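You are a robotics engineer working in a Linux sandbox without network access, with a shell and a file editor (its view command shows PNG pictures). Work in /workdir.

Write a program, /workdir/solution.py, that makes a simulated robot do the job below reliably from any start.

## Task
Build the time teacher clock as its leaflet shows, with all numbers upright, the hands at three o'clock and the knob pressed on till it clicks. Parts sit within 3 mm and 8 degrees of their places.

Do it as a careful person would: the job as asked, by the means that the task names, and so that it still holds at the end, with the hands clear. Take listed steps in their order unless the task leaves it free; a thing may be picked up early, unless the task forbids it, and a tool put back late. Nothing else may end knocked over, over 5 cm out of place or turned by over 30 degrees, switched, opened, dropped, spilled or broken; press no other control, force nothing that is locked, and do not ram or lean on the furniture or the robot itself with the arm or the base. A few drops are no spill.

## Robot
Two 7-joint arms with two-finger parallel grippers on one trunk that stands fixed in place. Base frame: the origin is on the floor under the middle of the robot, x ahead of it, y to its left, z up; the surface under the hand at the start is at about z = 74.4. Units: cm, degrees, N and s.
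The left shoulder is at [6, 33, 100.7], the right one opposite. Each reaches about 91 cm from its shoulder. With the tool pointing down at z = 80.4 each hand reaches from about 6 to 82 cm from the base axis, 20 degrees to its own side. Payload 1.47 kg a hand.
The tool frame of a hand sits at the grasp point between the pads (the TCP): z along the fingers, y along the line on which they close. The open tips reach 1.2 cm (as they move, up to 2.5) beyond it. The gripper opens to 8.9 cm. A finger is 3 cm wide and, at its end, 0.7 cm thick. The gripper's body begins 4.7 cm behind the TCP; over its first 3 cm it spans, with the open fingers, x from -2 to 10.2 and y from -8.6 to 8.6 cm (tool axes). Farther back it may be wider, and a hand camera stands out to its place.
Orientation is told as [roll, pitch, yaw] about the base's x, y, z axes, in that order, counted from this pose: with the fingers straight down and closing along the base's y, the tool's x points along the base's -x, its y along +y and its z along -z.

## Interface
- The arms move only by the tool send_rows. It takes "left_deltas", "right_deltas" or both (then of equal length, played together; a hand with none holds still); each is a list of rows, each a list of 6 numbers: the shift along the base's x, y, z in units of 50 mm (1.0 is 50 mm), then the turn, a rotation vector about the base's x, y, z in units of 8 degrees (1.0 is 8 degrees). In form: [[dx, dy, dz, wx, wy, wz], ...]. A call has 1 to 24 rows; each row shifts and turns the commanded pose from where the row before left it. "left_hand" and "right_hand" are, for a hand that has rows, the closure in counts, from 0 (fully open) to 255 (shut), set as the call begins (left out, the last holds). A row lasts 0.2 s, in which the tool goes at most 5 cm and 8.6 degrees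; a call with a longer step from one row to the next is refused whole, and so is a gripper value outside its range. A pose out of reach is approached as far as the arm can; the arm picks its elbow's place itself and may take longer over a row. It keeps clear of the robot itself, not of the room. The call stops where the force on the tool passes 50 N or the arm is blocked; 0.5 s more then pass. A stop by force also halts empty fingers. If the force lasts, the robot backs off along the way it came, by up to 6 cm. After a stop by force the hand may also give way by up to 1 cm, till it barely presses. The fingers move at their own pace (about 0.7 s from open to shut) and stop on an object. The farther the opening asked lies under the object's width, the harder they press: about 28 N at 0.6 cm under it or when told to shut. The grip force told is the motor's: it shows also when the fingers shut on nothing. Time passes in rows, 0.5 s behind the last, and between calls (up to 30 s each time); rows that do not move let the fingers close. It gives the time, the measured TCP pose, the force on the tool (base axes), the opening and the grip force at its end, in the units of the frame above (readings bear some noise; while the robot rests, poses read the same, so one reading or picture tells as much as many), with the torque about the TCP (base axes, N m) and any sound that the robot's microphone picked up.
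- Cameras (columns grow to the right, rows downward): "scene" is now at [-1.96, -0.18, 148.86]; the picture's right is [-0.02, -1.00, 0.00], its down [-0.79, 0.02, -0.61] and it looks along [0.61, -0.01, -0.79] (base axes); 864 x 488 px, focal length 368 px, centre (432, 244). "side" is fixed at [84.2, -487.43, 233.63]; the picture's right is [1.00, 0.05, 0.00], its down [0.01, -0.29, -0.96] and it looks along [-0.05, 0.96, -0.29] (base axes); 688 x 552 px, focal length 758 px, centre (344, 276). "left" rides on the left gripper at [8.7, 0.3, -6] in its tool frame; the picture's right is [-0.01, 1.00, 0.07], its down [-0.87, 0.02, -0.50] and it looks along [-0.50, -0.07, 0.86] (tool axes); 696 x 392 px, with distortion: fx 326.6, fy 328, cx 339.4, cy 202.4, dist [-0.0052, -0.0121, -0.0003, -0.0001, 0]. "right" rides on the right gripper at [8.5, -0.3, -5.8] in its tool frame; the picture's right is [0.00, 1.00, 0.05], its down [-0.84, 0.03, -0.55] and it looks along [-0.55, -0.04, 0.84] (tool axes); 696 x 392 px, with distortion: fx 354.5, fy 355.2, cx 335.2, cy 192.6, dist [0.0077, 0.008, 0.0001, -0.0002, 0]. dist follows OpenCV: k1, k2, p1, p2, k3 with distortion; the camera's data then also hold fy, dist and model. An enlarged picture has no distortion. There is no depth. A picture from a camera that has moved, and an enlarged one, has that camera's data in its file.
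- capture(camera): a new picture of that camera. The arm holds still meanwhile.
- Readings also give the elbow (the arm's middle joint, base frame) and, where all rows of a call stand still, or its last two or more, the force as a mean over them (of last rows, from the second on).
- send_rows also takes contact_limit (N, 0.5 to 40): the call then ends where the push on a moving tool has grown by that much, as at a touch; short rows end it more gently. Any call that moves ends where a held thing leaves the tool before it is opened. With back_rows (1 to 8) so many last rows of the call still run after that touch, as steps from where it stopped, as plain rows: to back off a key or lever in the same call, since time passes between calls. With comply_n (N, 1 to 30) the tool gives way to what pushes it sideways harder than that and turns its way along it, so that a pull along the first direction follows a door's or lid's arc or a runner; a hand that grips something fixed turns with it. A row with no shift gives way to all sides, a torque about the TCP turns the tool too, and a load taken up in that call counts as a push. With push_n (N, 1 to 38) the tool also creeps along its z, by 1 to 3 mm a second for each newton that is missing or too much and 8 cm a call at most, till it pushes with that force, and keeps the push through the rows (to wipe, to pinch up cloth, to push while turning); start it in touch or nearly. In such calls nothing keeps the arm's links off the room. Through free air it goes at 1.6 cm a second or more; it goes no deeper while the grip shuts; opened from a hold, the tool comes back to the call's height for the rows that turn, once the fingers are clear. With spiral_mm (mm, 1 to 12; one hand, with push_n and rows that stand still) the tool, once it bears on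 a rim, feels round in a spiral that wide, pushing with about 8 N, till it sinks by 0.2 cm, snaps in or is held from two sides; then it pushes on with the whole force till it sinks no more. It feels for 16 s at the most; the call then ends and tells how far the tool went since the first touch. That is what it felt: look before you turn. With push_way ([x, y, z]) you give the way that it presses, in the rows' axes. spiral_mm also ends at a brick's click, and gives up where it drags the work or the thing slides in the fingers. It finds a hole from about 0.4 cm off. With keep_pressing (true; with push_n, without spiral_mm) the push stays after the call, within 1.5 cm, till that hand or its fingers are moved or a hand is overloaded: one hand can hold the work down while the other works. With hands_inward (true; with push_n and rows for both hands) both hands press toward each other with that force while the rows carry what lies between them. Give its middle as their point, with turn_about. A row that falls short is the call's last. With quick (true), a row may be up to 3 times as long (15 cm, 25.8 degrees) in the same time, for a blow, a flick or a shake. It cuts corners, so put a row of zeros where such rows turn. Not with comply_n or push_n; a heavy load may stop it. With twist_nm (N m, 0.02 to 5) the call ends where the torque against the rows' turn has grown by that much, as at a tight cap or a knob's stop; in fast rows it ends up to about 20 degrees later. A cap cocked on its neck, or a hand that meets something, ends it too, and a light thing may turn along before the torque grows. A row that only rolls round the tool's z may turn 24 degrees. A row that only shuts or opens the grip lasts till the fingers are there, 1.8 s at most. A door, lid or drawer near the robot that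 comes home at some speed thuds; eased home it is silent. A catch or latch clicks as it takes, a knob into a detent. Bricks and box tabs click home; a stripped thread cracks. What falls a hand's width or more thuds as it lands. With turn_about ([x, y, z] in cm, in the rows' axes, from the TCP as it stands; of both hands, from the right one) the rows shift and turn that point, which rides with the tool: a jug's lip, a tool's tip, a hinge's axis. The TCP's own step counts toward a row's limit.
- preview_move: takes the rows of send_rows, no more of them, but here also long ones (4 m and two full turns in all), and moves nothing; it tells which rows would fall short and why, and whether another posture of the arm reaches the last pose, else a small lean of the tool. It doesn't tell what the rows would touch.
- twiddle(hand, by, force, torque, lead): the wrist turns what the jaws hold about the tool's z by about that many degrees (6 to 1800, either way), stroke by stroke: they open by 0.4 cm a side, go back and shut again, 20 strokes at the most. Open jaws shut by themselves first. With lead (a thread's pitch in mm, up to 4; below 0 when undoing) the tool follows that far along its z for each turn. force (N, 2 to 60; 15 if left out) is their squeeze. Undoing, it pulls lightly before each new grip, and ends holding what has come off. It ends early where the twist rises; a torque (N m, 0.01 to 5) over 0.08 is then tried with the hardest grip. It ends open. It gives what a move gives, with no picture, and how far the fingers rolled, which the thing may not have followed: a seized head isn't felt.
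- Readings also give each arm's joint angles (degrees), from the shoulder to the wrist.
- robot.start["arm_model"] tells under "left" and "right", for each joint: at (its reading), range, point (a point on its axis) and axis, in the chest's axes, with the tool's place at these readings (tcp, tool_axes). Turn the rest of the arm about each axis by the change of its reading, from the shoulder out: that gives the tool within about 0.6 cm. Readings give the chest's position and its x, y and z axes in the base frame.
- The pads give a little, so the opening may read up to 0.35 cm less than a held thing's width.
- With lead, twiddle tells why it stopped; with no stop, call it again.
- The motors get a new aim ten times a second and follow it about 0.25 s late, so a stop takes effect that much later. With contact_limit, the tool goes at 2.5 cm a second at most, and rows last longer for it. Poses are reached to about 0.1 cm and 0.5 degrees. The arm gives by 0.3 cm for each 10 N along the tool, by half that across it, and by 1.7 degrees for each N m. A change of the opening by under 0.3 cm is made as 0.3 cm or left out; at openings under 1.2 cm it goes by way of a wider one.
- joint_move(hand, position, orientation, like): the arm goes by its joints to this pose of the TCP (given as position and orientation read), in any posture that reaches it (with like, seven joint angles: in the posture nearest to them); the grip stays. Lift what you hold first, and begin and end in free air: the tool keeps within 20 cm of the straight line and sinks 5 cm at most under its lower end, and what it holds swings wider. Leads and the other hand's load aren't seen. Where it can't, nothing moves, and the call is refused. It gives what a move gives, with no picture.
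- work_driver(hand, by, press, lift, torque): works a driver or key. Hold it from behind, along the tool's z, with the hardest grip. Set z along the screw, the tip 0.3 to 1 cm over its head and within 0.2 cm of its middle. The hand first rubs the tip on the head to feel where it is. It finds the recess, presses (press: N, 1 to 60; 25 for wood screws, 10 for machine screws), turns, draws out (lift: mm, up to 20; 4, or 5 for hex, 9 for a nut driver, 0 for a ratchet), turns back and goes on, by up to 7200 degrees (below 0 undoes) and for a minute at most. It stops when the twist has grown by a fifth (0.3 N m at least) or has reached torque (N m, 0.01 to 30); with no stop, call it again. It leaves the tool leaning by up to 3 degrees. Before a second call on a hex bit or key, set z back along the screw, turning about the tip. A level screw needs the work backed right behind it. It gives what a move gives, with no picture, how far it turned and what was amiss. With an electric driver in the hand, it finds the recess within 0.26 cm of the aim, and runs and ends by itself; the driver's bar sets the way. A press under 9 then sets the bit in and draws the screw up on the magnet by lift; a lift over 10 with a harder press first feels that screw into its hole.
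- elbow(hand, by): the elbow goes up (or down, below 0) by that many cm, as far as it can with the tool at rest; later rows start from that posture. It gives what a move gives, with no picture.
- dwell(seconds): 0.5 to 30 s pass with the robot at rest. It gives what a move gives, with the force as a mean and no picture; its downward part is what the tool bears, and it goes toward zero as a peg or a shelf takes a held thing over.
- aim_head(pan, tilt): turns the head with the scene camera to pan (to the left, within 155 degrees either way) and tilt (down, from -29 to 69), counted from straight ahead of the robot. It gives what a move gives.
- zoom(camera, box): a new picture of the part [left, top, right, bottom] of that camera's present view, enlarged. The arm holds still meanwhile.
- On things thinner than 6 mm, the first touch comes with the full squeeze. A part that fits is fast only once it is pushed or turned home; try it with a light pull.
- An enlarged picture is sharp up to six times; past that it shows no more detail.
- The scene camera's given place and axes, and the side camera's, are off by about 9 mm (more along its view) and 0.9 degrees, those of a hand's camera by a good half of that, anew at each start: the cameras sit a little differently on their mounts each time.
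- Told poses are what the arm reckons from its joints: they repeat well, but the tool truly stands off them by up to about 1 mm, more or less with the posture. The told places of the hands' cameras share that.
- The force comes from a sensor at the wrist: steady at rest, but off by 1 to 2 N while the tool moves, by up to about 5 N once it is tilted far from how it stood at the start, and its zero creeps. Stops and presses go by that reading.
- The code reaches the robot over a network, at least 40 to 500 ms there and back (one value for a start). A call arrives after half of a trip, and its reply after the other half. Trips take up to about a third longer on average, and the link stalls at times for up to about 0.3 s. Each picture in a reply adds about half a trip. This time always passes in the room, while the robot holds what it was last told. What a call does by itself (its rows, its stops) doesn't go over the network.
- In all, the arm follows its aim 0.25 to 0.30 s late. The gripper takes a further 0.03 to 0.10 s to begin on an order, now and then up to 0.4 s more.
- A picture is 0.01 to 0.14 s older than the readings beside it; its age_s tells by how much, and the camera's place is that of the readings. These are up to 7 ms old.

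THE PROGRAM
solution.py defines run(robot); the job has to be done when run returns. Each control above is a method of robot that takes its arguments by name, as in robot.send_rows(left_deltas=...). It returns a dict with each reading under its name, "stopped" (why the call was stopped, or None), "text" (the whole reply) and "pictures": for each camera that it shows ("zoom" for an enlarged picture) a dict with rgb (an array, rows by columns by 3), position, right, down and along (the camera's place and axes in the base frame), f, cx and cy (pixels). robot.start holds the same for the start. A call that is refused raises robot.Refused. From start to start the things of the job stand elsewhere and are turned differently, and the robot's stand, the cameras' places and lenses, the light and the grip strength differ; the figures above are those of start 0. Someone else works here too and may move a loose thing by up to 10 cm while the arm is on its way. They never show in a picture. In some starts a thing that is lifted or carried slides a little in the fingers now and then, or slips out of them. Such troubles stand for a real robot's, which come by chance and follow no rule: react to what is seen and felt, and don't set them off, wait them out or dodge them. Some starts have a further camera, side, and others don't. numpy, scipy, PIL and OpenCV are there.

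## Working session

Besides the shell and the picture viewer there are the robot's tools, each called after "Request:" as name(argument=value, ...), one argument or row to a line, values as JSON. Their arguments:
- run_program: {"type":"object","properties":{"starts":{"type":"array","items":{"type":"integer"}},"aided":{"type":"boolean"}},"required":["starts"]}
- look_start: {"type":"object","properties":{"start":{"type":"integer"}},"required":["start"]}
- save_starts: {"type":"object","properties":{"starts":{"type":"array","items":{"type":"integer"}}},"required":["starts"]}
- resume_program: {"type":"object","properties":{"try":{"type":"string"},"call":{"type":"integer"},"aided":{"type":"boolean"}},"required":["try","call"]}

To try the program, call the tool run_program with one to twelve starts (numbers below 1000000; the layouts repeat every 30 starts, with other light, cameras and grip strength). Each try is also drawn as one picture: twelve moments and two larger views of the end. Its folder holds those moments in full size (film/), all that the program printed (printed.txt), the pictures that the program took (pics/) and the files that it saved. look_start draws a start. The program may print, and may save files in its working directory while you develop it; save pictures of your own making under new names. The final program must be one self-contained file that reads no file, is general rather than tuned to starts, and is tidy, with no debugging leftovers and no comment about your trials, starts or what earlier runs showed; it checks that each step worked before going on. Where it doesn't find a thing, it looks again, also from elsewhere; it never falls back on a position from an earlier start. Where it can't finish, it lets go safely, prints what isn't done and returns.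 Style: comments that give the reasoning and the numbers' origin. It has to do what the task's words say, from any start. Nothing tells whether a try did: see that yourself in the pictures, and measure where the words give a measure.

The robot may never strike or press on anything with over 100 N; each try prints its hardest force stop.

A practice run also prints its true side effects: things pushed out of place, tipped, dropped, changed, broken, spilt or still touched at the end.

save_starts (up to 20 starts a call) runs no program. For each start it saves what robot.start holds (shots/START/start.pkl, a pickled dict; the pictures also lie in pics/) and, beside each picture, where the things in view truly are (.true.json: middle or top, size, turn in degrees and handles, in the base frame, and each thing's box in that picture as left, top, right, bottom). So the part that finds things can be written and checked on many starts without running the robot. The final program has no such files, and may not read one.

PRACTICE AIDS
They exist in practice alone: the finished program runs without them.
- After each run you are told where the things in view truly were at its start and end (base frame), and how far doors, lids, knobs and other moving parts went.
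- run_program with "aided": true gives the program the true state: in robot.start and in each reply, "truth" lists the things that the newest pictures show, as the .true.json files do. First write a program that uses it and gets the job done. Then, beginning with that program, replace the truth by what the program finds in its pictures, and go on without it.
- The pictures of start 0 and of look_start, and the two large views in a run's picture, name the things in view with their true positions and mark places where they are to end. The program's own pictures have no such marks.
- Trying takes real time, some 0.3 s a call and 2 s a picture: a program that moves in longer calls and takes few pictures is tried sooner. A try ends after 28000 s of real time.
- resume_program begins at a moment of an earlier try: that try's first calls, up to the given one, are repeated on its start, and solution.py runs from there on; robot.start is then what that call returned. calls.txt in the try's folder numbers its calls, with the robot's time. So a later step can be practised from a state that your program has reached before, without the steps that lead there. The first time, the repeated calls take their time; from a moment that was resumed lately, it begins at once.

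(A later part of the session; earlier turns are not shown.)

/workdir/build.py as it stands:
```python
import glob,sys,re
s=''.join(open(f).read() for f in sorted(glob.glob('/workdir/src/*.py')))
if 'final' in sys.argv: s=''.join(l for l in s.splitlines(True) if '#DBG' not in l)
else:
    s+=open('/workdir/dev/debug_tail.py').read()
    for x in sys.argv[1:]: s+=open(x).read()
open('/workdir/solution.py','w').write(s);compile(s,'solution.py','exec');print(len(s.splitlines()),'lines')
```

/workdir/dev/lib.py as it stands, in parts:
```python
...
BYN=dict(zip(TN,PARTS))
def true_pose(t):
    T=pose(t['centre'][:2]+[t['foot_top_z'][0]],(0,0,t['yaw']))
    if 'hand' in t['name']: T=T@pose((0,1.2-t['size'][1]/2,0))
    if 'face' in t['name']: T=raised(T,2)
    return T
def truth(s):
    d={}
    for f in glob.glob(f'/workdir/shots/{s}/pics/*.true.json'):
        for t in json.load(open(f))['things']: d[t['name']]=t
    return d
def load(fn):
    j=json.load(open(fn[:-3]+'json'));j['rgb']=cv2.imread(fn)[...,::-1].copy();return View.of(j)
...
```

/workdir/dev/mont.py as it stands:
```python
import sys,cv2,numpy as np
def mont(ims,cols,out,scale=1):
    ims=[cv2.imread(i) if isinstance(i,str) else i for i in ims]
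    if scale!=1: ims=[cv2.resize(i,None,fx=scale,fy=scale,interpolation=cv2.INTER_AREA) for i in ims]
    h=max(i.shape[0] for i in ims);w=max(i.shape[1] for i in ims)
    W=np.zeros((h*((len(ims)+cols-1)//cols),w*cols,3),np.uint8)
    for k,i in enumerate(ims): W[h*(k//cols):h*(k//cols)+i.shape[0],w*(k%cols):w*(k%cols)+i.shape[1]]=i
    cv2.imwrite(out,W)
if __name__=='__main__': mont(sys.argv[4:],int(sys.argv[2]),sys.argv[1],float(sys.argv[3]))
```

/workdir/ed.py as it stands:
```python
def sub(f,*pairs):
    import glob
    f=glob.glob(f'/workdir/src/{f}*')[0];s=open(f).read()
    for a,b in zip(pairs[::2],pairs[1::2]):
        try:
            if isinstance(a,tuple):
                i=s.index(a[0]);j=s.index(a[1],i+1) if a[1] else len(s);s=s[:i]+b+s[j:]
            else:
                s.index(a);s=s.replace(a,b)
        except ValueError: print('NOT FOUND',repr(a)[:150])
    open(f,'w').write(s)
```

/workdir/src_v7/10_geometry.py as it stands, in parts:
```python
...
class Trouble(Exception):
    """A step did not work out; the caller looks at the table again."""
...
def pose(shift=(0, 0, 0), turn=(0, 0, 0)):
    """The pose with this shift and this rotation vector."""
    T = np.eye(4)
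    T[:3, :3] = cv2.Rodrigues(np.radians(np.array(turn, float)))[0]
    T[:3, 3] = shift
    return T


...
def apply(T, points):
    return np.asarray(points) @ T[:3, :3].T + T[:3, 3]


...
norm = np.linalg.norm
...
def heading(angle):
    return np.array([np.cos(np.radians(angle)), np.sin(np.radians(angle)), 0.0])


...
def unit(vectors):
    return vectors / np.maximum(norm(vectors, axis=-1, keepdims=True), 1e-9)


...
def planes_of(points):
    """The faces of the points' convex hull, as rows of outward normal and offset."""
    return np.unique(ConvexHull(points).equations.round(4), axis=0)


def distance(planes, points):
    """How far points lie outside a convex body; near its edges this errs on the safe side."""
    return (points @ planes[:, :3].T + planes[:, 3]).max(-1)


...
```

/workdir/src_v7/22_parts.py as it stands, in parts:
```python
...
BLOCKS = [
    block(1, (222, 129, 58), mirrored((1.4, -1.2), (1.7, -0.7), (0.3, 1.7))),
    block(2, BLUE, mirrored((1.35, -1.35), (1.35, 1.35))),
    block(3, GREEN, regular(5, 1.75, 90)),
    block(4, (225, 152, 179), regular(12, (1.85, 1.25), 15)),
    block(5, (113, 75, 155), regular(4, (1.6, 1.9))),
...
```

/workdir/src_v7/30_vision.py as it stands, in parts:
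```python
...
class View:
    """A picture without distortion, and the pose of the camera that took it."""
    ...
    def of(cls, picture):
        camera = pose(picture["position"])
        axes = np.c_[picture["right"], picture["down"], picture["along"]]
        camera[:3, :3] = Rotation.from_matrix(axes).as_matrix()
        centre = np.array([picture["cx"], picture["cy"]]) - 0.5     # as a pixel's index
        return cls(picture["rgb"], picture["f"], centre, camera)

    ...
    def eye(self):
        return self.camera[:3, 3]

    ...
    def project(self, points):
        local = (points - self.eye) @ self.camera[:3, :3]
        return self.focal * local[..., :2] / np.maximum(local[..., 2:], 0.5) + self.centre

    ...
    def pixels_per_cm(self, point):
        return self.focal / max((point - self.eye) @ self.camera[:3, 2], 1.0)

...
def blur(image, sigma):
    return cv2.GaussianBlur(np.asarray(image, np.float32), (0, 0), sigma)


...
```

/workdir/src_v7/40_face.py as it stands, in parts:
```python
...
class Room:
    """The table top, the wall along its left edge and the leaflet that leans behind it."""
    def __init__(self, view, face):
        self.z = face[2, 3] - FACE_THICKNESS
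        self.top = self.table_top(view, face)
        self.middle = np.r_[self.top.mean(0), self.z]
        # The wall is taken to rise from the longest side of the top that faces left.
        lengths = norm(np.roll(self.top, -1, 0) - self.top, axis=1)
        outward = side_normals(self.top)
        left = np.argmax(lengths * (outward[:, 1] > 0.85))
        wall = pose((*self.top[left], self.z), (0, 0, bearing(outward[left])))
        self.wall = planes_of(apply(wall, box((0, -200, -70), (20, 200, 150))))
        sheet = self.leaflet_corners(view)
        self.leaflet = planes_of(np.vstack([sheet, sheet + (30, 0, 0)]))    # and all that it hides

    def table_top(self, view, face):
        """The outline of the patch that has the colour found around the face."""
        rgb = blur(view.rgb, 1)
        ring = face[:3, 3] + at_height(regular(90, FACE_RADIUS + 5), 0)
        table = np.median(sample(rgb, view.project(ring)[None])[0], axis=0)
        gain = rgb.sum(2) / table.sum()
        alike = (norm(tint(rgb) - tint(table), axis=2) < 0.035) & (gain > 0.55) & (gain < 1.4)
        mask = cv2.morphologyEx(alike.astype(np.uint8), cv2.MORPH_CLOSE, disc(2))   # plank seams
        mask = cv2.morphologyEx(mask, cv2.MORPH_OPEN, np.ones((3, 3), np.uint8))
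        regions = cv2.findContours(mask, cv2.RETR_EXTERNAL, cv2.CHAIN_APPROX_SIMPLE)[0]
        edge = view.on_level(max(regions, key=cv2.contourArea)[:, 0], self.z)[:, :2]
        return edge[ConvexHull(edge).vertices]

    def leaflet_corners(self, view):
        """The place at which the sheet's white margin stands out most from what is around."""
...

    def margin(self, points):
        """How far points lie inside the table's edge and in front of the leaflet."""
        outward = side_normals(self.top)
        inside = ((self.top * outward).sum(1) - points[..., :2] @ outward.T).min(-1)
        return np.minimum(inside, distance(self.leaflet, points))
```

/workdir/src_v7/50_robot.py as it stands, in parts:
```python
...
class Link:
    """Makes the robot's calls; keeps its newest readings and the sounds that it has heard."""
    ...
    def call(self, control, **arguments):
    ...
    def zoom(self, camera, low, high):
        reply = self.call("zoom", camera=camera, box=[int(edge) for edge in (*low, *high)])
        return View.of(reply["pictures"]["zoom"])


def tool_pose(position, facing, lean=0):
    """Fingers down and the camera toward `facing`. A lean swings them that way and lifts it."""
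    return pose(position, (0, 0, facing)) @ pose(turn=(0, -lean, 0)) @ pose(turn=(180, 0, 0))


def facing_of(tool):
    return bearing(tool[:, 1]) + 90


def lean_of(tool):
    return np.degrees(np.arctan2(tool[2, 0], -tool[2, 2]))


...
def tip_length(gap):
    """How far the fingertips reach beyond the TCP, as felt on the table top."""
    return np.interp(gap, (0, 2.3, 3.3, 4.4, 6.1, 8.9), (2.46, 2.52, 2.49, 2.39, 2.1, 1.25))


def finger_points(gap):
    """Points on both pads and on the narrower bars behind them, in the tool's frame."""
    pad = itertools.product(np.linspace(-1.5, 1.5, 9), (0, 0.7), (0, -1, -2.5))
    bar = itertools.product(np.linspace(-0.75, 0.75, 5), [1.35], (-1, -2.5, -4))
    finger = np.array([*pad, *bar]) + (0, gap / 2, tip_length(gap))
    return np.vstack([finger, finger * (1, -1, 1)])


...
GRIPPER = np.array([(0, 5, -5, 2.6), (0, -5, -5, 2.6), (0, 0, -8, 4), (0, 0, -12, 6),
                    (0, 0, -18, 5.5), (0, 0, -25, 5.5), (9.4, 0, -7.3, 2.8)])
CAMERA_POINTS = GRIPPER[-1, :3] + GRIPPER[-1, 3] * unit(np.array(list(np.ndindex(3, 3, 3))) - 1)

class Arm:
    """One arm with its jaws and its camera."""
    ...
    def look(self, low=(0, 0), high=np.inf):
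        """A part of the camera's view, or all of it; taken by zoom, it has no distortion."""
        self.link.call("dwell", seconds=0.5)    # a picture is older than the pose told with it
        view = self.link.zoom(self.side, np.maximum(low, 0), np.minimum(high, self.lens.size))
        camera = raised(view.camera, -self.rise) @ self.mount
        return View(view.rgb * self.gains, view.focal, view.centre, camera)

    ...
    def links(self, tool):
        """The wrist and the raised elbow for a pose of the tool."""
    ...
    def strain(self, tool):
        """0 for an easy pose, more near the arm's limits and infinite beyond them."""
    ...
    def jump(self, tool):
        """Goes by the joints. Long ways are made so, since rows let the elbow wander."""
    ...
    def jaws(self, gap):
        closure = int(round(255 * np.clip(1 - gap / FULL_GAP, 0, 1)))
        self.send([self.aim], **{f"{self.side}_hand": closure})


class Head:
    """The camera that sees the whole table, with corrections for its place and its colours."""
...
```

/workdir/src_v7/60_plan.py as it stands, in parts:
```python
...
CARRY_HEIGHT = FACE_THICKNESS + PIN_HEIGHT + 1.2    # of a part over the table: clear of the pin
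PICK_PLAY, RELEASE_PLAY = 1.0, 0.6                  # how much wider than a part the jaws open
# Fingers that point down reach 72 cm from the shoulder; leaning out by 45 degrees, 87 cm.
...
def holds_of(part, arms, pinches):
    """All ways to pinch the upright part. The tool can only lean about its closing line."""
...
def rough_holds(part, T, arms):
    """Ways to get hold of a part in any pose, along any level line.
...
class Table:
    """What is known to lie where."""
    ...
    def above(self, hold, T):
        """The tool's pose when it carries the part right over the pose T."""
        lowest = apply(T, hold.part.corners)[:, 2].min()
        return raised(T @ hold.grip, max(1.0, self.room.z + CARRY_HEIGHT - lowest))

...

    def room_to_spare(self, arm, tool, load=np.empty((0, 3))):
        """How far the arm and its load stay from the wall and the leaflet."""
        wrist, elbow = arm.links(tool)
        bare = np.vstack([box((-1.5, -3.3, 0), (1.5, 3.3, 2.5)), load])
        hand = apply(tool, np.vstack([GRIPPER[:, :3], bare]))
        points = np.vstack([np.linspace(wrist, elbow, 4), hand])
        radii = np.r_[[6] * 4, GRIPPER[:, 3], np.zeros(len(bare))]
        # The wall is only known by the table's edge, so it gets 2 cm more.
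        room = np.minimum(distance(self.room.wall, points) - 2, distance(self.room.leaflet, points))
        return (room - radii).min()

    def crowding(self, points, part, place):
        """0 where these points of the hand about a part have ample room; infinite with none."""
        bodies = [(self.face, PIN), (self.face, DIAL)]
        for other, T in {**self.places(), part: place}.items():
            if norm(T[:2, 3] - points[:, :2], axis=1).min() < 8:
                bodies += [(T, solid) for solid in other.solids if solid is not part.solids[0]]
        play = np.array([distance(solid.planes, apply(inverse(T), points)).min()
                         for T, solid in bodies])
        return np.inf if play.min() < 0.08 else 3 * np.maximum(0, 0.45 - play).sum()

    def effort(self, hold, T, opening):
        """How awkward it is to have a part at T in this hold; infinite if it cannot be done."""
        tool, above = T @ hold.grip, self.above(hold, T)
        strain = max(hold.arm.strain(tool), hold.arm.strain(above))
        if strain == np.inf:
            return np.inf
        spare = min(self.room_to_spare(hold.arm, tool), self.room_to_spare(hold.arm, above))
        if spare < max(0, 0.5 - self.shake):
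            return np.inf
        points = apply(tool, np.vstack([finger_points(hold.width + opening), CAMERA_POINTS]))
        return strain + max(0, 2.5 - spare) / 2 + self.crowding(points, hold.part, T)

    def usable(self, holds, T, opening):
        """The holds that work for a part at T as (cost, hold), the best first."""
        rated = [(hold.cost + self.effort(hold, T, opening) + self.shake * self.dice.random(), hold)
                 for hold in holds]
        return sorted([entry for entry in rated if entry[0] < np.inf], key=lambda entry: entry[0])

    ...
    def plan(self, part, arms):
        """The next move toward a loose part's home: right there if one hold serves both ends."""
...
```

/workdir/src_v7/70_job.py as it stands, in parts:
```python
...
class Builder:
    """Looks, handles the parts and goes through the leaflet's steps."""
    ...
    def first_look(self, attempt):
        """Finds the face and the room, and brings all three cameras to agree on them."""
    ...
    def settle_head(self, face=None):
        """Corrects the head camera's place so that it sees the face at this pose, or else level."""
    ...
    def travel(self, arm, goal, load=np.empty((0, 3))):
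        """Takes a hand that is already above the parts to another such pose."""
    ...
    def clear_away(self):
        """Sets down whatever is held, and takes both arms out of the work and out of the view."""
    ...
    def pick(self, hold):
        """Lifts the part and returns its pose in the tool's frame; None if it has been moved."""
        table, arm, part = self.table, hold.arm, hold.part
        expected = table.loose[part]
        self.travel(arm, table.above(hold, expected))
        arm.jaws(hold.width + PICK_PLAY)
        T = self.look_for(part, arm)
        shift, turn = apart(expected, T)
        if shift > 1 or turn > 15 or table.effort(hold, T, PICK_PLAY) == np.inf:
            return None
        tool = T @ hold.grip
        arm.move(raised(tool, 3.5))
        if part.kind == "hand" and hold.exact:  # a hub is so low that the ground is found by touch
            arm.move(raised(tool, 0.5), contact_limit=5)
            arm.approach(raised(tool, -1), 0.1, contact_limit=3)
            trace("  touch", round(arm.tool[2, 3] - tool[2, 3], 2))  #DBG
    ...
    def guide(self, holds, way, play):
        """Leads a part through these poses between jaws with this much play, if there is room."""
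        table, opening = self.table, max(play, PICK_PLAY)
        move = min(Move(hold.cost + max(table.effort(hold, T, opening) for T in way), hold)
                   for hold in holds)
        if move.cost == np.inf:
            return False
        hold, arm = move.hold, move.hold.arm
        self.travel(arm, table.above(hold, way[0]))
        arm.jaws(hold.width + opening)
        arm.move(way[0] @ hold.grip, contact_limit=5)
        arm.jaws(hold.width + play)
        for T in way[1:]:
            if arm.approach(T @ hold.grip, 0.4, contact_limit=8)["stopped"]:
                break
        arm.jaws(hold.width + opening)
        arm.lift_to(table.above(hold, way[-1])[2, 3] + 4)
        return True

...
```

```bash
cd /workdir/dev; sed -n 40,80p t_plan.py; cat > mkrooms.py <<'EOF'
from lib import *
RM={}
for s in range(30):
    for d in sorted(glob.glob(f'../runs/0*_start{s}'))[::-1]:
        files=sorted(glob.glob(d+'/pics/*_zoom.png')+glob.glob(d+'/pics/*_scene.png'),key=lambda f:int(os.path.basename(f).split('_')[0]))[1:]
        if not files or 'scene' not in files[0]: continue
        h=Head(None);h.whole=lambda:load(files[0]);h.pieces=lambda *a:[v for v in map(load,files[1:5]) if v.eye[2]>140]
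        B=Builder.__new__(Builder);B.head=h;TR=truth(s)
        try: B.settle_head(true_pose(TR['wooden clock face']))
        except Exception as e: print(s,e);continue
        RM[s]=B.table.room.__dict__
        R=B.table.room
        near=sorted((round(float(distance(R.leaflet,np.array(TR[n]['centre']))),1)) for n in BYN if n in TR)[0]
        wall=sorted((round(float(distance(R.wall,np.array(TR[n]['centre']))),1)) for n in BYN if n in TR)[0]
        far=max(min(norm(np.array(TR[n]['centre'][:2])-(6,y)) for y in (33,-33)) for n in BYN if n in TR)
        print(f'{s}:{near}/{wall}/{far:.0f}',end='  ')
        break
pickle.dump(RM,open('../data/rooms.pkl','wb'));print(len(RM))
print([t for n,t in truth(28).items() if 'leaflet' in n])
EOF
python3 mkrooms.py; cat > t_tmp.py <<'EOF'
from lib import *
RM=pickle.load(open('../data/rooms.pkl','rb'))
class Rb: pass
s=28
TR=truth(s);rb=Rb();rb.start=pickle.load(open(f'../shots/{s}/start.pkl','rb'));L=Link(rb);arms=[Arm(L,x) for x in('left','right')]
R=Room.__new__(Room);R.__dict__=RM[s];tb=Table(R,true_pose(TR['wooden clock face']));print(R.leaflet)
tb.loose={p:true_pose(TR[n]) for n,p in BYN.items()};p=BLOCKS[8];T=tb.loose[p];a=arms[1]
rows=[]
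for h in holds_of(p,[a],p.pinches)+rough_holds(p,T,[a]):
    tool=T@h.grip;ab=tb.above(h,T);st=max(a.strain(tool),a.strain(ab))
    if st<np.inf: rows.append([h.exact,facing_of(tool),lean_of(tool),st,tb.room_to_spare(a,tool),tb.room_to_spare(a,ab),h.cost])
print(np.array(rows)[::2].round(1))
EOF
python3 t_tmp.py
```

```text
    for p in PARTS:
        x=''
        for k in range(4):
            try: m=tb.plan(p,arms);h=m.hold
            except Trouble as e: x+='NOWAY '+str(e)+str(tb.loose[p][:2,3]);break
            q=h.part
            x+=f'{h.arm.side[0]}{lean_of(h.grip):.0f}'+('' if h.exact else 'R')+('' if q is p else 'N')
            for a in arms:
                if a is not h.arm and at[a] is not a.rest: x+=go(a,a.rest)
            T=tb.face@m.seat if m.spot is None else m.spot
            ld=apply(inverse(h.grip),q.corners);x+=go(h.arm,tb.above(h,tb.loose[q]));at[h.arm]=tb.carried(at[h.arm],ld);x+=go(h.arm,tb.above(h,T) if m.spot is None else tb.carried(T@h.grip,ld),ld);at[h.arm]=tb.above(h,T)
            if m.spot is None: break
            tb.loose[q]=T;x+='>'
        o.append(x);del tb.loose[p];tb.fitted[p]=p.home
    print(s,f'{time.time()-t0:.0f}s',' '.join(x for x in o if len(x)>3),round(max(err),2),'lean0',sum(x[1]=='0' or x[1:3]=='-0' for x in o),'drift',round(max(drift)),round(max(el),1),'dz',round(min(dev),2),round(max(dev),2),'jumps',len(dev),'rows',sum(rows),flush=True)
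0:4.3/23.5/75  1:8.5/16.4/77  2:6.2/26.3/81  3:8.5/25.8/75  4:9.1/23.4/68  5:6.4/14.9/71  6:9.2/23.5/69  7:10.4/22.4/71  8:4.2/22.0/86  9:8.8/22.2/74  10:6.7/15.0/75  11:6.7/25.6/75  12:7.2/20.8/69  13:8.2/24.7/82  14:5.1/18.4/73  15:7.7/20.0/79  16:9.6/27.4/72  17:9.5/28.7/71  18:7.7/22.2/79  19:8.9/25.3/71  20:7.0/26.6/73  21:5.2/16.9/78  22:5.2/22.3/74  23:7.3/22.8/76  24:6.9/21.7/85  25:8.6/21.0/78  26:7.0/17.6/78  27:9.5/16.1/75  28:3.1/18.5/83  29:5.3/25.4/81  30
[]
[[ -0.89   -0.047   0.454  39.614]
 [ -0.     -1.      0.027 -25.414]
 [ -0.     -0.     -1.     73.2  ]
 [ -0.     -0.      1.    -99.663]
 [  0.      1.     -0.027 -16.513]
 [  0.89    0.047  -0.454 -66.307]]
[[  1.   15.   30.    0.4  -0.6  -0.5   1.6]
 [  1.   15.   45.    0.4  -0.6  -0.5   2.2]
 [  0.    0.   30.    0.4  -1.2  -0.1   3.4]
 [  0.   -0.   45.    0.5  -0.5  -0.1   3.7]
 [  0.   -0.   57.    1.1  -0.3  -0.1   3.9]
 [  0.   10.   30.    0.4  -0.5  -0.4   4. ]
 [  0.   10.   45.    0.5  -0.5  -0.3   4.2]
 [  0.   10.   57.    1.1  -0.5  -0.3   4.4]
 [  0.   20.   30.    0.5  -0.8  -0.6   4. ]
 [  0.   20.   45.    0.4  -0.7  -0.6   4.2]
 [  0.   30.   45.    0.2  -0.8  -0.7   3.7]
 [  0.   40.   45.    0.2  -0.8  -0.2   3.1]
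 [  0.  -30.   45.    0.1  -3.3  -0.5   3.5]
 [  0.  -20.   45.    0.2  -2.3  -0.3   2.9]
 [  0.  -10.   30.    0.5  -2.1  -0.1   2.8]
 [  0.  -10.   45.    0.4  -1.3  -0.    3.1]]
```

```bash
cd /workdir; ls runs/031_start28/film | head -20 | tr '\n' ' '; cat > dev/x5.py <<'EOF'
def _look(self):
    self.clear_away(); self.first_look(0)
    arm = self.arms[1]
    for i, (p, f, l) in enumerate([((78, -48, 92), 60, 50), ((84, -46, 90), 50, 60), ((76, -30, 95), 10, 65)]):
        try:
            arm.jump(tool_pose(p, f, l)); cv2.imwrite(f"behind{i}.png", arm.look().rgb[..., ::-1].clip(0, 255).astype(np.uint8))
        except Trouble as e: print(e)
    v = View.of(self.link.call("capture", camera="side")["pictures"]["side"]); c = v.project(np.array([88., -15, 88]))
    cv2.imwrite("behind3.png", self.link.zoom("side", c - (57, 46), c + (57, 46)).rgb[..., ::-1])
    raise Trouble("only looked")
Builder.build = _look
Builder.clear_away = (lambda f: lambda self: f(self) if self.table is None else None)(Builder.clear_away)
EOF
python3 build.py dev/x5.py
```

```text
00_0s.png 01_31s.png 02_56s.png 03_87s.png 04_128s.png 05_164s.png 06_233s.png 07_291s.png 08_375s.png 09_401s.png 10_408s.png 11_423s.png 2184 lines
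```

Request:
run_program(
  starts=[28],
  aided=true,
)

```text
start 28: the program ran to its end; ended at 82 s after 55 calls; force stops 0; side effects: none; picture: runs/033_start28/film.png
truly, at the start (base frame, cm): wooden clock face middle [63.3, 5.2, 75.8], turned -69.0 degrees; number one block middle [56.1, -10.3, 74.3], turned -142.0 degrees; number two block middle [48.6, -11.2, 74.3], turned -17.0 degrees; number three block middle [34.8, 3.9, 74.3], turned 71.0 degrees; number four block middle [43.2, 29.2, 74.3], turned -143.0 degrees; number five block middle [68.0, 44.1, 74.3], turned -79.0 degrees; number six block middle [60.4, -18.6, 74.3], turned -33.0 degrees; number seven block middle [42.9, -3.4, 74.3], turned 33.0 degrees; number eight block middle [67.7, -25.1, 74.3], turned 85.0 degrees; number nine block middle [88.4, -26.5, 74.3], turned 15.0 degrees; number ten block middle [60.5, 32.7, 74.3], turned 73.0 degrees; number eleven block middle [85.4, 28.7, 74.3], turned 105.0 degrees; number twelve block middle [67.3, 31.6, 74.3], turned 138.0 degrees; short clock hand middle [45.6, 46.3, 73.7], turned 39.0 degrees; long clock hand middle [48.3, -22.3, 73.7], turned 42.0 degrees; centre knob middle [40.8, 8.7, 74.1], turned -64.0 degrees
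truly, at the end (base frame, cm): wooden clock face middle [63.3, 5.2, 75.8], turned -69.0 degrees; number one block middle [56.1, -10.3, 74.3], turned -142.0 degrees; number two block middle [48.6, -11.2, 74.3], turned -17.0 degrees; number three block middle [34.8, 3.9, 74.3], turned 71.0 degrees; number four block middle [43.2, 29.2, 74.3], turned -143.0 degrees; number five block middle [68.0, 44.1, 74.3], turned -79.0 degrees; number six block middle [60.4, -18.6, 74.3], turned -33.0 degrees; number seven block middle [42.9, -3.4, 74.3], turned 33.0 degrees; number eight block middle [67.7, -25.1, 74.3], turned 85.0 degrees; number nine block middle [88.4, -26.5, 74.3], turned 15.0 degrees; number ten block middle [60.5, 32.7, 74.3], turned 73.0 degrees; number eleven block middle [85.4, 28.7, 74.3], turned 105.0 degrees; number twelve block middle [67.3, 31.6, 74.3], turned 138.0 degrees; short clock hand middle [45.6, 46.3, 73.7], turned 39.0 degrees; long clock hand middle [48.3, -22.3, 73.7], turned 42.0 degrees; centre knob middle [40.8, 8.7, 74.1], turned -64.0 degrees
Not finished: capture was refused: no such camera. Not in place: number 1 block, number 2 block, number 3 block, number 4 block, number 5 block, number 6 block, number 7 block, number 8 block, number 9 block, number 10 block, number 11 block, number 12 block, short hand, long hand, centre knob. The knob has not clicked.
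cpu 6 calls 55
```

```bash
cd /workdir; cp data/final_v7.py solution.py; ls runs/033_start28/*.png; python3 dev/mont.py /tmp/m.png 3 0.8 runs/033_start28/behind*.png
```

```text
runs/033_start28/behind0.png
runs/033_start28/behind1.png
runs/033_start28/behind2.png
runs/033_start28/film.png
runs/033_start28/wide.png
```

View /tmp/m.png

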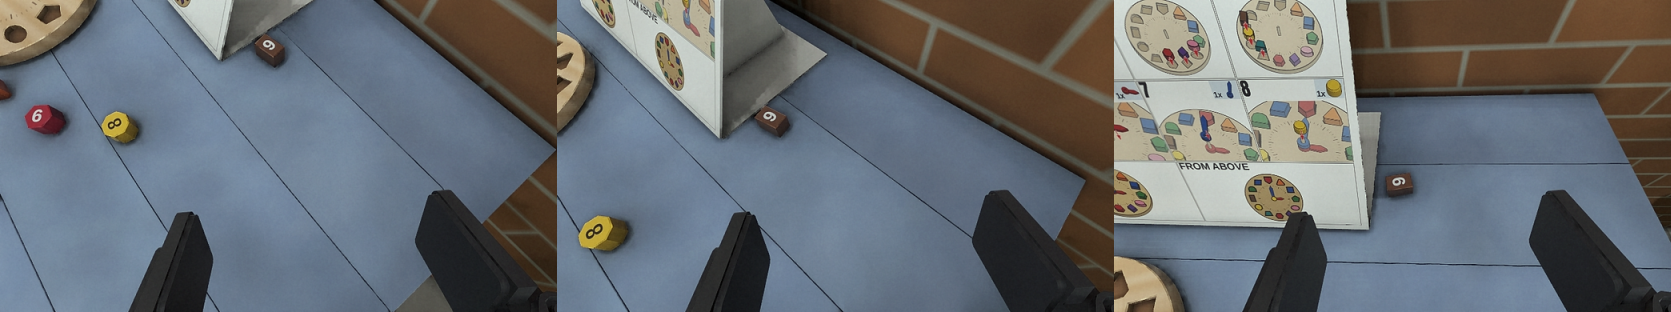

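```bash
cd /workdir; cat > /tmp/e.py <<'EOF'
from ed import sub
sub('40',('        sheet = self.leaflet_corners(view)','    def table_top'),
'''        # The sheet is thin, and its brace stands more than 6 cm in from its sides.
        sheet = self.leaflet_corners(view)
        inset = sheet + 6 * unit(sheet[::-1] - sheet)
        self.sheet, self.brace, self.leaflet = (
            planes_of(np.vstack([front, front + (depth, 0, 0)]))
            for front, depth in ((sheet, 1.5), (inset, 30), (sheet, 30)))

''',
'''    def margin(self, points):''','''    def clearance(self, points):
        """How far points stay from the leaflet and the wall, whose place is 2 cm less certain."""
        return np.min([distance(self.sheet, points), distance(self.brace, points),
                       distance(self.wall, points) - 2], axis=0)

    def margin(self, points):''')
sub('60',('    def room_to_spare','    def crowding'),'''    def room_to_spare(self, arm, tool, load=NO_LOAD, gap=4):
        """How far the arm and its load stay from the wall and the leaflet."""
        wrist, elbow = arm.links(tool)
        bare = np.vstack([finger_points(gap), load])
        hand = apply(tool, np.vstack([GRIPPER[:, :3], bare]))
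        points = np.vstack([np.linspace(wrist, elbow, 4), hand])
        radii = np.r_[[FOREARM_RADIUS] * 4, GRIPPER[:, 3], np.zeros(len(bare))]
        return (self.room.clearance(points) - radii).min()

''',
('        spare = min(self.room_to_spare(hold.arm, tool)','    def usable'),
'''        gap = hold.width + opening
        spare = min(self.room_to_spare(hold.arm, at, gap=gap) for at in np.linspace(tool, above, 3))
        # The balls are up to 0.7 cm too large. That is counted on where nothing else has worked.
        if spare < max(-0.7, 0.4 - self.shake / 2):
            return np.inf
        points = apply(tool, np.vstack([finger_points(gap), CAMERA_POINTS]))
        return (strain + max(0, 2.5 - spare) / 2 + 3 * max(0, 1 - spare)
                + self.crowding(points, hold.part, T))

''',
'''PICK_PLAY, RELEASE_PLAY = 1.0''','''NO_LOAD = np.empty((0, 3))                          # a load is points in the tool's frame
PICK_PLAY, RELEASE_PLAY = 1.0''')
sub('50','''CAMERA_POINTS =''','''FOREARM_RADIUS = 6
CAMERA_POINTS =''',
('def finger_points','# Balls'),'''# Points on a pad and on the narrower bar behind it, counted from the pad's tip.
FINGER = np.array([*itertools.product(np.linspace(-1.5, 1.5, 9), (0, 0.7), (0, -1, -2.5)),
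                   *itertools.product(np.linspace(-0.75, 0.75, 5), [1.35], (-1, -2.5, -4))])


def finger_points(gap):
    """Points on both fingers, in the tool's frame."""
    finger = FINGER + (0, gap / 2, tip_length(gap))
    return np.vstack([finger, finger * (1, -1, 1)])


''')
sub('70','load=np.empty((0, 3))','load=NO_LOAD',
'''        self.travel(arm, table.above(hold, expected))
        arm.jaws(hold.width + PICK_PLAY)
''','''        arm.jaws(hold.width + PICK_PLAY)
        self.travel(arm, table.above(hold, expected))
''',
'''        self.travel(arm, table.above(hold, way[0]))
        arm.jaws(hold.width + opening)
''','''        arm.jaws(hold.width + opening)
        self.travel(arm, table.above(hold, way[0]))
''')
EOF
PYTHONPATH=. python3 /tmp/e.py; cd dev; python3 mkrooms.py >/dev/null; sed -i 's/tb.room_to_spare(a,tool),tb.room_to_spare(a,ab)/*[tb.room_to_spare(a,x,gap=h.width+1) for x in np.linspace(tool,ab,3)]/; s/print(R.leaflet)//; s/\[::2\].round(1))/[np.array(rows)[:,4:7].min(1)>-.1].round(1))/' t_tmp.py; python3 t_tmp.py; nproc
python3 - <<'EOF'
s=open('t_plan.py').read()
s=s.replace("""            try: m=tb.plan(p,arms);h=m.hold
            except Trouble as e: x+='NOWAY '+str(e)+str(tb.loose[p][:2,3]);break
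""","""            for tb.shake in (0,.7,1.4,2.1,2.8):
                try: m=tb.plan(p,arms);h=m.hold;break
                except Trouble as e: x+='!';msg=str(e)
            else: x+='NOWAY '+msg+str(tb.loose[p][:2,3]);break
            sp=min(tb.room_to_spare(h.arm,y,gap=h.width+1) for y in np.linspace(tb.loose[h.part]@h.grip,tb.above(h,tb.loose[h.part]),3))
            if sp<1: x+=f'<{sp:.1f}>'
""")
s=s[:s.index("    print(s,f'{time")]+"    print(f'{s}:',' '.join(x for x in o if set(x)&set('!<XRN')),'ERR'*int(max(err)>.1),end=' ',flush=True)\nprint()\n"
open('t_plan.py','w').write(s)
EOF
export OMP_NUM_THREADS=1 OPENBLAS_NUM_THREADS=1; for k in 0 1 2 3; do timeout 550 python3 t_plan.py $k > /tmp/plan$k.txt 2>&1 & done; wait; cat /tmp/plan[0-3].txt
```

```text
[]
2
0:   1:   2:   3:   4:   5:   6:   7:   8: <0.9>l45R(4)>l0  9:   10:   11:   12:   13:   14:   15:   16:   17:   18: <0.7>l30(3)>l0[2]  19:   20:   21:   22:   23:   24:   25:   26:   27:   28: !!<-0.3>r37(3)[2]>l0  Traceback (most recent call last):
  File "/workdir/dev/t_plan.py", line 9, in <module>
    tb.loose={p:true_pose(TR[n]) for n,p in BYN.items()}
                          ~~^^^
KeyError: 'number two block'
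0:   1:   2:   3:   4:   5:   6:   7:   8: <1.0>l45>l22(4)  9:   10:   11:   12:   13:   14:   15:   16:   17:   18:   19:   20:   21:   22:   23:   24:   25:   26:   27:   28: <0.7>l37[2] !!<-0.2>r37[2]>r0(3)  Traceback (most recent call last):
  File "/workdir/dev/t_plan.py", line 9, in <module>
    tb.loose={p:true_pose(TR[n]) for n,p in BYN.items()}
                          ~~^^^
KeyError: 'number two block'
0:   1:   2:   3:   4:   5:   6:   7:   8: l45(4)X  9:   10:   11:   12:   13:   14:   15: r30R>r0  16:   17:   18:   19:   20:   21: <0.9>r30[2]  22:   23:   24: l45R>l15  25:   26:   27:   28: !!<-0.2>r45R(4)[2]>r0(3)  Traceback (most recent call last):
  File "/workdir/dev/t_plan.py", line 9, in <module>
    tb.loose={p:true_pose(TR[n]) for n,p in BYN.items()}
                          ~~^^^
KeyError: 'number two block'
0: <1.0>r22  1:   2:   3:   4:   5:   6:   7:   8: !<0.3>l45R(3)>l0(3)  9:   10:   11:   12:   13:   14:   15:   16:   17:   18:   19:   20:   21:   22:   23:   24: l45R>l8  25:   26:   27:   28: !!<-0.2>r30R>r8  Traceback (most recent call last):
  File "/workdir/dev/t_plan.py", line 9, in <module>
    tb.loose={p:true_pose(TR[n]) for n,p in BYN.items()}
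                          ~~^^^
KeyError: 'number two block'
```

```bash
cd /workdir/dev; python3 - <<'EOF'
s=open('lib.py').read()
s=s.replace("    return d\ndef load","    if s%30==29: d['number two block']=dict(d['number one block'],name='number two block',centre=[74.5,44.5,74.6])\n    return d\ndef load")
open('lib.py','w').write(s)
s=open('t_tmp.py').read()
s=s[:s.index('rows=[]')]+'''rows=[]
for h in holds_of(p,[a],p.pinches)+rough_holds(p,T,[a])[::2]:
    tool=T@h.grip;ab=tb.above(h,T);st=max(a.strain(tool),a.strain(ab))
    if st<np.inf and facing_of(tool)>5:
        r=[]
        for x in np.linspace(tool,ab,3):
            c=R.clearance(apply(x,GRIPPER[:,:3]))-GRIPPER[:,3]
            r+=[R.clearance(apply(x,finger_points(h.width+1))).min(),c[:2].min(),c[2:6].min(),c[6]]
        rows.append([h.exact,h.width,facing_of(tool),lean_of(tool),st,*r])
print(np.array(rows).round(1))
'''
open('t_tmp.py','w').write(s)
EOF
python3 t_tmp.py
```

```text
[[ 1.   3.3 15.  30.   0.4 -0.   0.1  0.5 -0.4 -0.2  1.6  1.7 -0.3 -0.3  3.   3.2 -0.2]
 [ 1.   3.3 15.  37.   0.   0.   0.5  0.8 -0.  -0.1  1.9  2.3  0.1 -0.3  3.4  3.7  0.3]
 [ 1.   3.3 15.  45.   0.4  0.   0.8  1.3  0.4 -0.1  2.3  2.8  0.5 -0.2  3.7  4.2  2. ]
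 [ 0.   3.5 10.  30.   0.4 -0.2 -0.6  0.1 -0.1 -0.3  0.8  1.4 -0.  -0.4  2.3  2.8  0.1]
 [ 0.   3.5 10.  45.   0.5 -0.1  0.1  1.   0.5 -0.3  1.5  2.4  0.6 -0.4  3.   3.9  1.6]
 [ 0.   3.5 10.  57.   1.1 -0.1  0.4  1.4  0.9 -0.2  1.8  2.8  2.4 -0.4  3.3  4.3  3.9]
 [ 0.   3.5 20.  30.   0.6 -0.   0.   0.8 -0.8 -0.2  1.5  1.2 -0.7 -0.4  2.9  2.7 -0.6]
 [ 0.   3.5 20.  45.   0.4  0.1  0.7  1.4  0.4 -0.1  2.2  2.2  0.4 -0.2  3.6  3.7  1.6]
 [ 0.   3.7 30.  45.   0.2  0.   1.2  1.9  0.2 -0.3  2.6  2.5  0.3 -0.4  4.1  3.3  1.6]
 [ 0.   3.9 40.  45.   0.2  0.3  1.5  3.2  0.1 -0.2  2.9  3.3  0.2 -0.3  4.4  3.5  1.7]]
```

```bash
cd /workdir/dev; sed 's/        if not r: return .X./        if not r:\n            print(T0[:3,3],facing_of(T0),lean_of(T0),tb.room_to_spare(a,T0,load),"->",T[:3,3],facing_of(T),lean_of(T),tb.room_to_spare(a,T,load),a.strain(T))\n            for E_ in (T0,T):\n                for w in (bearing(a.shoulder*(1,.75,1)-E_[:3,3]),180-15*np.sign(E_[1,3]),180,180+15*np.sign(E_[1,3])): print(round(w),[(round(float(a.strain(D)),1),round(float(tb.room_to_spare(a,D,load)),1)) for D in [tb.carried(pose(b*heading(w))@E_,load) for b in (0,2,4,8,16,24)]])\n            return "X"/' t_plan.py > t_tmp.py; python3 t_tmp.py 2 8
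```

```text
[90.251 20.509 81.29 ] -25.448106339774213 45.0 0.8816027129334998 -> [68.256  3.434 84.49 ] 51.86746147248057 45.0 17.119293382154424 0.0
177 [(0.3, 0.9), (0.2, 1.0), (0.3, 2.1), (inf, 4.6), (inf, 11.3), (inf, 18.4)]
165 [(0.3, 0.9), (0.2, 1.5), (0.3, 2.0), (inf, 5.1), (inf, 10.9), (inf, 17.8)]
180 [(0.3, 0.9), (0.2, 0.9), (0.3, 2.1), (inf, 4.5), (inf, 11.3), (1.2, 18.4)]
195 [(0.3, 0.9), (0.2, 0.4), (0.3, 2.0), (inf, 3.9), (0.8, 11.2), (1.1, 18.5)]
161 [(0.0, 17.1), (0.0, 18.8), (0.0, 20.5), (0.0, 23.9), (0.0, 29.8), (0.0, 36.3)]
165 [(0.0, 17.1), (0.0, 18.8), (0.0, 20.6), (0.0, 24.0), (0.0, 30.0), (0.0, 36.7)]
180 [(0.0, 17.1), (0.0, 18.9), (0.0, 20.7), (0.0, 24.2), (0.0, 30.5), (0.0, 37.4)]
195 [(0.0, 17.1), (0.0, 18.8), (0.0, 20.5), (0.0, 24.0), (0.0, 29.9), (0.0, 36.5)]
8: l45(4)X  
```

```bash
cd /workdir; cat > /tmp/e.py <<'EOF'
from ed import sub
sub('60','''                drawn = pose(by * heading(way)) @ T
''','''                drawn = pose(by * heading(way)) @ T
                if arm.strain(drawn) == np.inf:     # nearer in, a far lean straightens the wrist
                    drawn = tool_pose(drawn[:3, 3], facing_of(T), 0.6 * lean_of(T))
''')
EOF
PYTHONPATH=. python3 /tmp/e.py; python3 build.py; cd dev; export OMP_NUM_THREADS=1 OPENBLAS_NUM_THREADS=1; python3 t_plan.py 0 29; for k in 2 4 5 6 7 8; do python3 t_plan.py $k 0 8 21 24 29; done
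```

```text
2189 lines
29:   
0:   8:   21: <0.9>r30[2]  24: l45R>l15  29:   
0:   8: !<0.2>l45(3)[2]>l0  21: r45R(3)>r0(3)  24:   29:   
0:   8: <0.4>l45R>l0(3)  21: r45R>r0(3)  24:   29:   
0:   8:   21:   24: l45R>l8  29:   
0:   8: <0.9>l45R>l0  21:   24:   29:   
0:   8:   21: <0.5>r-15[2]  24: l45R>l30  29:   
```

Request:
run_program(
  starts=[28,58,88],
)

```text
start 28: the program ran to its end; ended at 837 s after 548 calls; force stops 0; side effects: none; picture: runs/034_start28/film.png
truly, at the start (base frame, cm): wooden clock face middle [63.3, 5.2, 75.8], turned -69.0 degrees; number one block middle [56.1, -10.3, 74.3], turned -142.0 degrees; number two block middle [48.6, -11.2, 74.3], turned -17.0 degrees; number three block middle [34.8, 3.9, 74.3], turned 71.0 degrees; number four block middle [43.2, 29.2, 74.3], turned -143.0 degrees; number five block middle [68.0, 44.1, 74.3], turned -79.0 degrees; number six block middle [60.4, -18.6, 74.3], turned -33.0 degrees; number seven block middle [42.9, -3.4, 74.3], turned 33.0 degrees; number eight block middle [67.7, -25.1, 74.3], turned 85.0 degrees; number nine block middle [88.4, -26.5, 74.3], turned 15.0 degrees; number ten block middle [60.5, 32.7, 74.3], turned 73.0 degrees; number eleven block middle [85.4, 28.7, 74.3], turned 105.0 degrees; number twelve block middle [67.3, 31.6, 74.3], turned 138.0 degrees; short clock hand middle [45.6, 46.3, 73.7], turned 39.0 degrees; long clock hand middle [48.3, -22.3, 73.7], turned 42.0 degrees; centre knob middle [40.8, 8.7, 74.1], turned -64.0 degrees
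truly, at the end (base frame, cm): wooden clock face middle [63.4, 5.2, 75.8], turned -69.0 degrees; number one block middle [73.3, 3.8, 75.5], turned -69.0 degrees; number two block middle [71.0, -1.0, 75.5], turned -69.0 degrees; number three block middle [67.1, -3.9, 75.5], turned -69.0 degrees; number four block middle [61.8, -4.4, 75.5], turned -69.0 degrees; number five block middle [57.2, -2.4, 75.5], turned -69.0 degrees; number six block middle [54.3, 1.7, 75.5], turned -68.0 degrees; number seven block middle [53.7, 6.7, 75.5], turned -69.0 degrees; number eight block middle [55.8, 11.4, 75.5], turned -69.0 degrees; number nine block middle [59.8, 14.3, 75.5], turned -69.0 degrees; number ten block middle [64.9, 14.9, 75.5], turned -69.0 degrees; number eleven block middle [69.5, 12.8, 75.5], turned -69.0 degrees; number twelve block middle [72.3, 8.7, 75.5], turned -69.0 degrees; short clock hand middle [64.0, 3.6, 75.7], turned -158.0 degrees; long clock hand middle [66.0, 6.2, 76.6], turned -71.0 degrees; centre knob middle [63.4, 5.2, 78.2], turned -161.0 degrees
The clock is built: all parts are seen in their places and the knob has clicked.
cpu 66 calls 548

start 58: the program ran to its end; ended at 815 s after 611 calls; force stops 1, the hardest at 50 N; side effects: none; picture: runs/034_start58/film.png
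truly, at the start (base frame, cm): wooden clock face middle [63.3, 5.2, 75.8], turned -69.0 degrees; number one block middle [56.1, -10.3, 74.3], turned -142.0 degrees; number two block middle [48.6, -11.2, 74.3], turned -17.0 degrees; number three block middle [34.8, 3.9, 74.3], turned 71.0 degrees; number four block middle [43.2, 29.2, 74.3], turned -143.0 degrees; number five block middle [68.0, 44.1, 74.3], turned -79.0 degrees; number six block middle [60.4, -18.6, 74.3], turned -33.0 degrees; number seven block middle [42.9, -3.4, 74.3], turned 33.0 degrees; number eight block middle [67.7, -25.1, 74.3], turned 85.0 degrees; number nine block middle [88.4, -26.5, 74.3], turned 15.0 degrees; number ten block middle [60.5, 32.7, 74.3], turned 73.0 degrees; number eleven block middle [85.4, 28.7, 74.3], turned 105.0 degrees; number twelve block middle [67.3, 31.6, 74.3], turned 138.0 degrees; short clock hand middle [45.6, 46.3, 73.7], turned 39.0 degrees; long clock hand middle [48.3, -22.3, 73.7], turned 42.0 degrees; centre knob middle [40.8, 8.7, 74.1], turned -64.0 degrees
truly, at the end (base frame, cm): wooden clock face middle [63.3, 5.2, 75.8], turned -69.0 degrees; number one block middle [73.2, 3.8, 75.5], turned -69.0 degrees; number two block middle [71.0, -0.9, 75.5], turned -69.0 degrees; number three block middle [66.9, -3.8, 75.5], turned -69.0 degrees; number four block middle [61.8, -4.5, 75.5], turned -69.0 degrees; number five block middle [57.1, -2.3, 75.5], turned -69.0 degrees; number six block middle [54.2, 1.7, 75.5], turned -69.0 degrees; number seven block middle [53.7, 6.8, 75.5], turned -69.0 degrees; number eight block middle [55.7, 11.4, 75.5], turned -69.0 degrees; number nine block middle [59.9, 14.4, 75.5], turned -69.0 degrees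; number ten block middle [64.9, 14.9, 75.5], turned -69.0 degrees; number eleven block middle [69.5, 12.9, 75.5], turned -69.0 degrees; number twelve block middle [72.3, 8.7, 75.5], turned -69.0 degrees; short clock hand middle [64.0, 3.6, 75.7], turned -159.0 degrees; long clock hand middle [66.0, 6.2, 76.6], turned -69.0 degrees; centre knob middle [63.3, 5.2, 78.2], turned 173.0 degrees
The clock is built: all parts are seen in their places and the knob has clicked.
cpu 68 calls 611

start 88: the program ran to its end; ended at 782 s after 547 calls; force stops 0; side effects: none; picture: runs/034_start88/film.png
truly, at the start (base frame, cm): wooden clock face middle [63.3, 5.2, 75.8], turned -69.0 degrees; number one block middle [56.1, -10.3, 74.3], turned -142.0 degrees; number two block middle [48.6, -11.2, 74.3], turned -17.0 degrees; number three block middle [34.8, 3.9, 74.3], turned 71.0 degrees; number four block middle [43.2, 29.2, 74.3], turned -143.0 degrees; number five block middle [68.0, 44.1, 74.3], turned -79.0 degrees; number six block middle [60.4, -18.6, 74.3], turned -33.0 degrees; number seven block middle [42.9, -3.4, 74.3], turned 33.0 degrees; number eight block middle [67.7, -25.1, 74.3], turned 85.0 degrees; number nine block middle [88.4, -26.5, 74.3], turned 15.0 degrees; number ten block middle [60.5, 32.7, 74.3], turned 73.0 degrees; number eleven block middle [85.4, 28.7, 74.3], turned 105.0 degrees; number twelve block middle [67.3, 31.6, 74.3], turned 138.0 degrees; short clock hand middle [45.6, 46.3, 73.7], turned 39.0 degrees; long clock hand middle [48.3, -22.3, 73.7], turned 42.0 degrees; centre knob middle [40.8, 8.7, 74.1], turned -64.0 degrees
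truly, at the end (base frame, cm): wooden clock face middle [63.3, 5.2, 75.8], turned -69.0 degrees; number one block middle [73.3, 3.8, 75.5], turned -69.0 degrees; number two block middle [70.9, -0.9, 75.5], turned -69.0 degrees; number three block middle [67.0, -3.8, 75.5], turned -70.0 degrees; number four block middle [61.8, -4.5, 75.5], turned -69.0 degrees; number five block middle [57.2, -2.4, 75.5], turned -69.0 degrees; number six block middle [54.2, 1.8, 75.5], turned -69.0 degrees; number seven block middle [53.7, 6.8, 75.5], turned -69.0 degrees; number eight block middle [55.8, 11.5, 75.5], turned -69.0 degrees; number nine block middle [59.9, 14.4, 75.5], turned -69.0 degrees; number ten block middle [65.0, 14.9, 75.5], turned -69.0 degrees; number eleven block middle [69.6, 12.8, 75.5], turned -70.0 degrees; number twelve block middle [72.4, 8.6, 75.5], turned -69.0 degrees; short clock hand middle [64.0, 3.6, 75.7], turned -159.0 degrees; long clock hand middle [66.0, 6.2, 76.6], turned -70.0 degrees; centre knob middle [63.3, 5.2, 78.2], turned -137.0 degrees
The clock is built: all parts are seen in their places and the knob has clicked.
cpu 54 calls 547
```

```bash
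cd /workdir; for s in 28 58 88; do echo == $s; grep -h "TROUBLE" runs/034_start$s/trace.txt | cut -c1-170; done; grep -v "dwell\|zoom" runs/034_start58/trace.txt | grep -B6 -A3 -m1 "50 N\|force on" | sed 's/ q \[.*\] F/ F/' | cut -c1-330; cd dev; cat > t_leaf.py <<'EOF'
from lib import *
for d in sorted(glob.glob('../runs/'+sys.argv[1])):
    F=sorted(glob.glob(d+'/pics/*_scene.png'),key=lambda f:int(os.path.basename(f).split('_')[0]))
    if len(F)<3: continue
    a,b=load(F[1]),load(F[-1]);R=Room.__new__(Room);R.z=74.4;c=a.project(R.leaflet_corners(a))
    g=[blur(v.rgb.mean(2),.7) for v in(a,b)];g=[(x*128/x.mean()).clip(0,255).astype(np.uint8) for x in g]
    p,_,_=cv2.calcOpticalFlowPyrLK(g[0],g[1],(c*.85+c.mean(0)*.15).astype(np.float32),None,winSize=(19,19))
    print(os.path.basename(d)[4:],round(float(norm(p-(c*.85+c.mean(0)*.15),axis=1).max()/a.pixels_per_cm(np.array([85,0,80]))),2),end='; ')
EOF
python3 t_leaf.py '034*'; echo; python3 t_leaf.py '031*'
```

```text
== 28
TROUBLE the fingers cannot get at the number 9 block 
TROUBLE the fingers cannot get at the number 9 block 
TROUBLE the fingers cannot get at the number 9 block 
TROUBLE the right arm was at the end of its reach 
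TROUBLE the right arm was at the end of its reach 
== 58
TROUBLE the right arm was stopped in row 8 (right hand): the held thing left the tool; the commanded pose is now the measured one 
TROUBLE the fingers cannot get at the number 9 block 
TROUBLE the fingers cannot get at the number 9 block 
TROUBLE the fingers cannot get at the number 9 block 
TROUBLE the right arm was at the end of its reach 
TROUBLE the right arm was stopped in row 1 (right hand): the force on the tool passed its limit at 50 N (the readings are from after the stop); the commanded pose is now 
== 88
TROUBLE the fingers cannot get at the number 9 block 
TROUBLE the fingers cannot get at the number 9 block 
TROUBLE the fingers cannot get at the number 9 block 
      # 224 send r 8 {} t 308.1 [56.25, -2.23, 83.4] [0.1, -0.3, -61.9] F [-0.2, -0.8, 0.7] gap 2.92 27.0 
      # 225 send r 4 {} t 309.5 [54.21, 1.75, 83.3] [0.0, -0.3, -69.0] F [-0.5, -0.5, 0.6] gap 2.92 27.4 
  lookout [ 0. -0.] 39
  face 58 [-0.01  0.02 -0.04  0.04]
  jaws 0.66 [-0.   -0.02 -0.07  0.   -0.    0.  ]
      # 228 send r 1 {'contact_limit': 6} t 313.0 [54.25, 1.73, 79.48] [0.0, -0.2, -69.0] F [-0.7, -0.3, 0.5] gap 2.92 27.8 
      # 229 send r 14 {'contact_limit': 6} t 315.9 [54.28, 1.76, 78.69] [0.0, -0.2, -69.0] F [-0.8, -0.7, 1.0] gap 2.92 28.0 ["stopped in row 12 (right hand): the force on the tool changed by as much as was asked; the commanded pose now lies on the row's line, as far along as the tool got"]
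  sunk [ 0.1   0.03  0.57 -0.19 -0.07  0.21] 0.5
      # 230 send r 10 {'push_n': 5.5, 'push_way': [0, 0, -1]} t 318.5 [54.21, 1.69, 78.11] [0.0, -0.2, -69.0] F [-0.6, 0.4, 0.6] gap 2.92 27.2 
  rubbed [ 0.03 -0.04 -0.01 -0.19 -0.07  0.21] [-0.6, 0.4, 0.6]
start28 0.75; start58 1.21; start88 5.77; 
start20 0.11; start21 1.45; start22 0.64; start23 0.05; start24 0.04; start25 0.06; start26 0.03; start27 0.04; start28 0.17; start29 0.23; 
```

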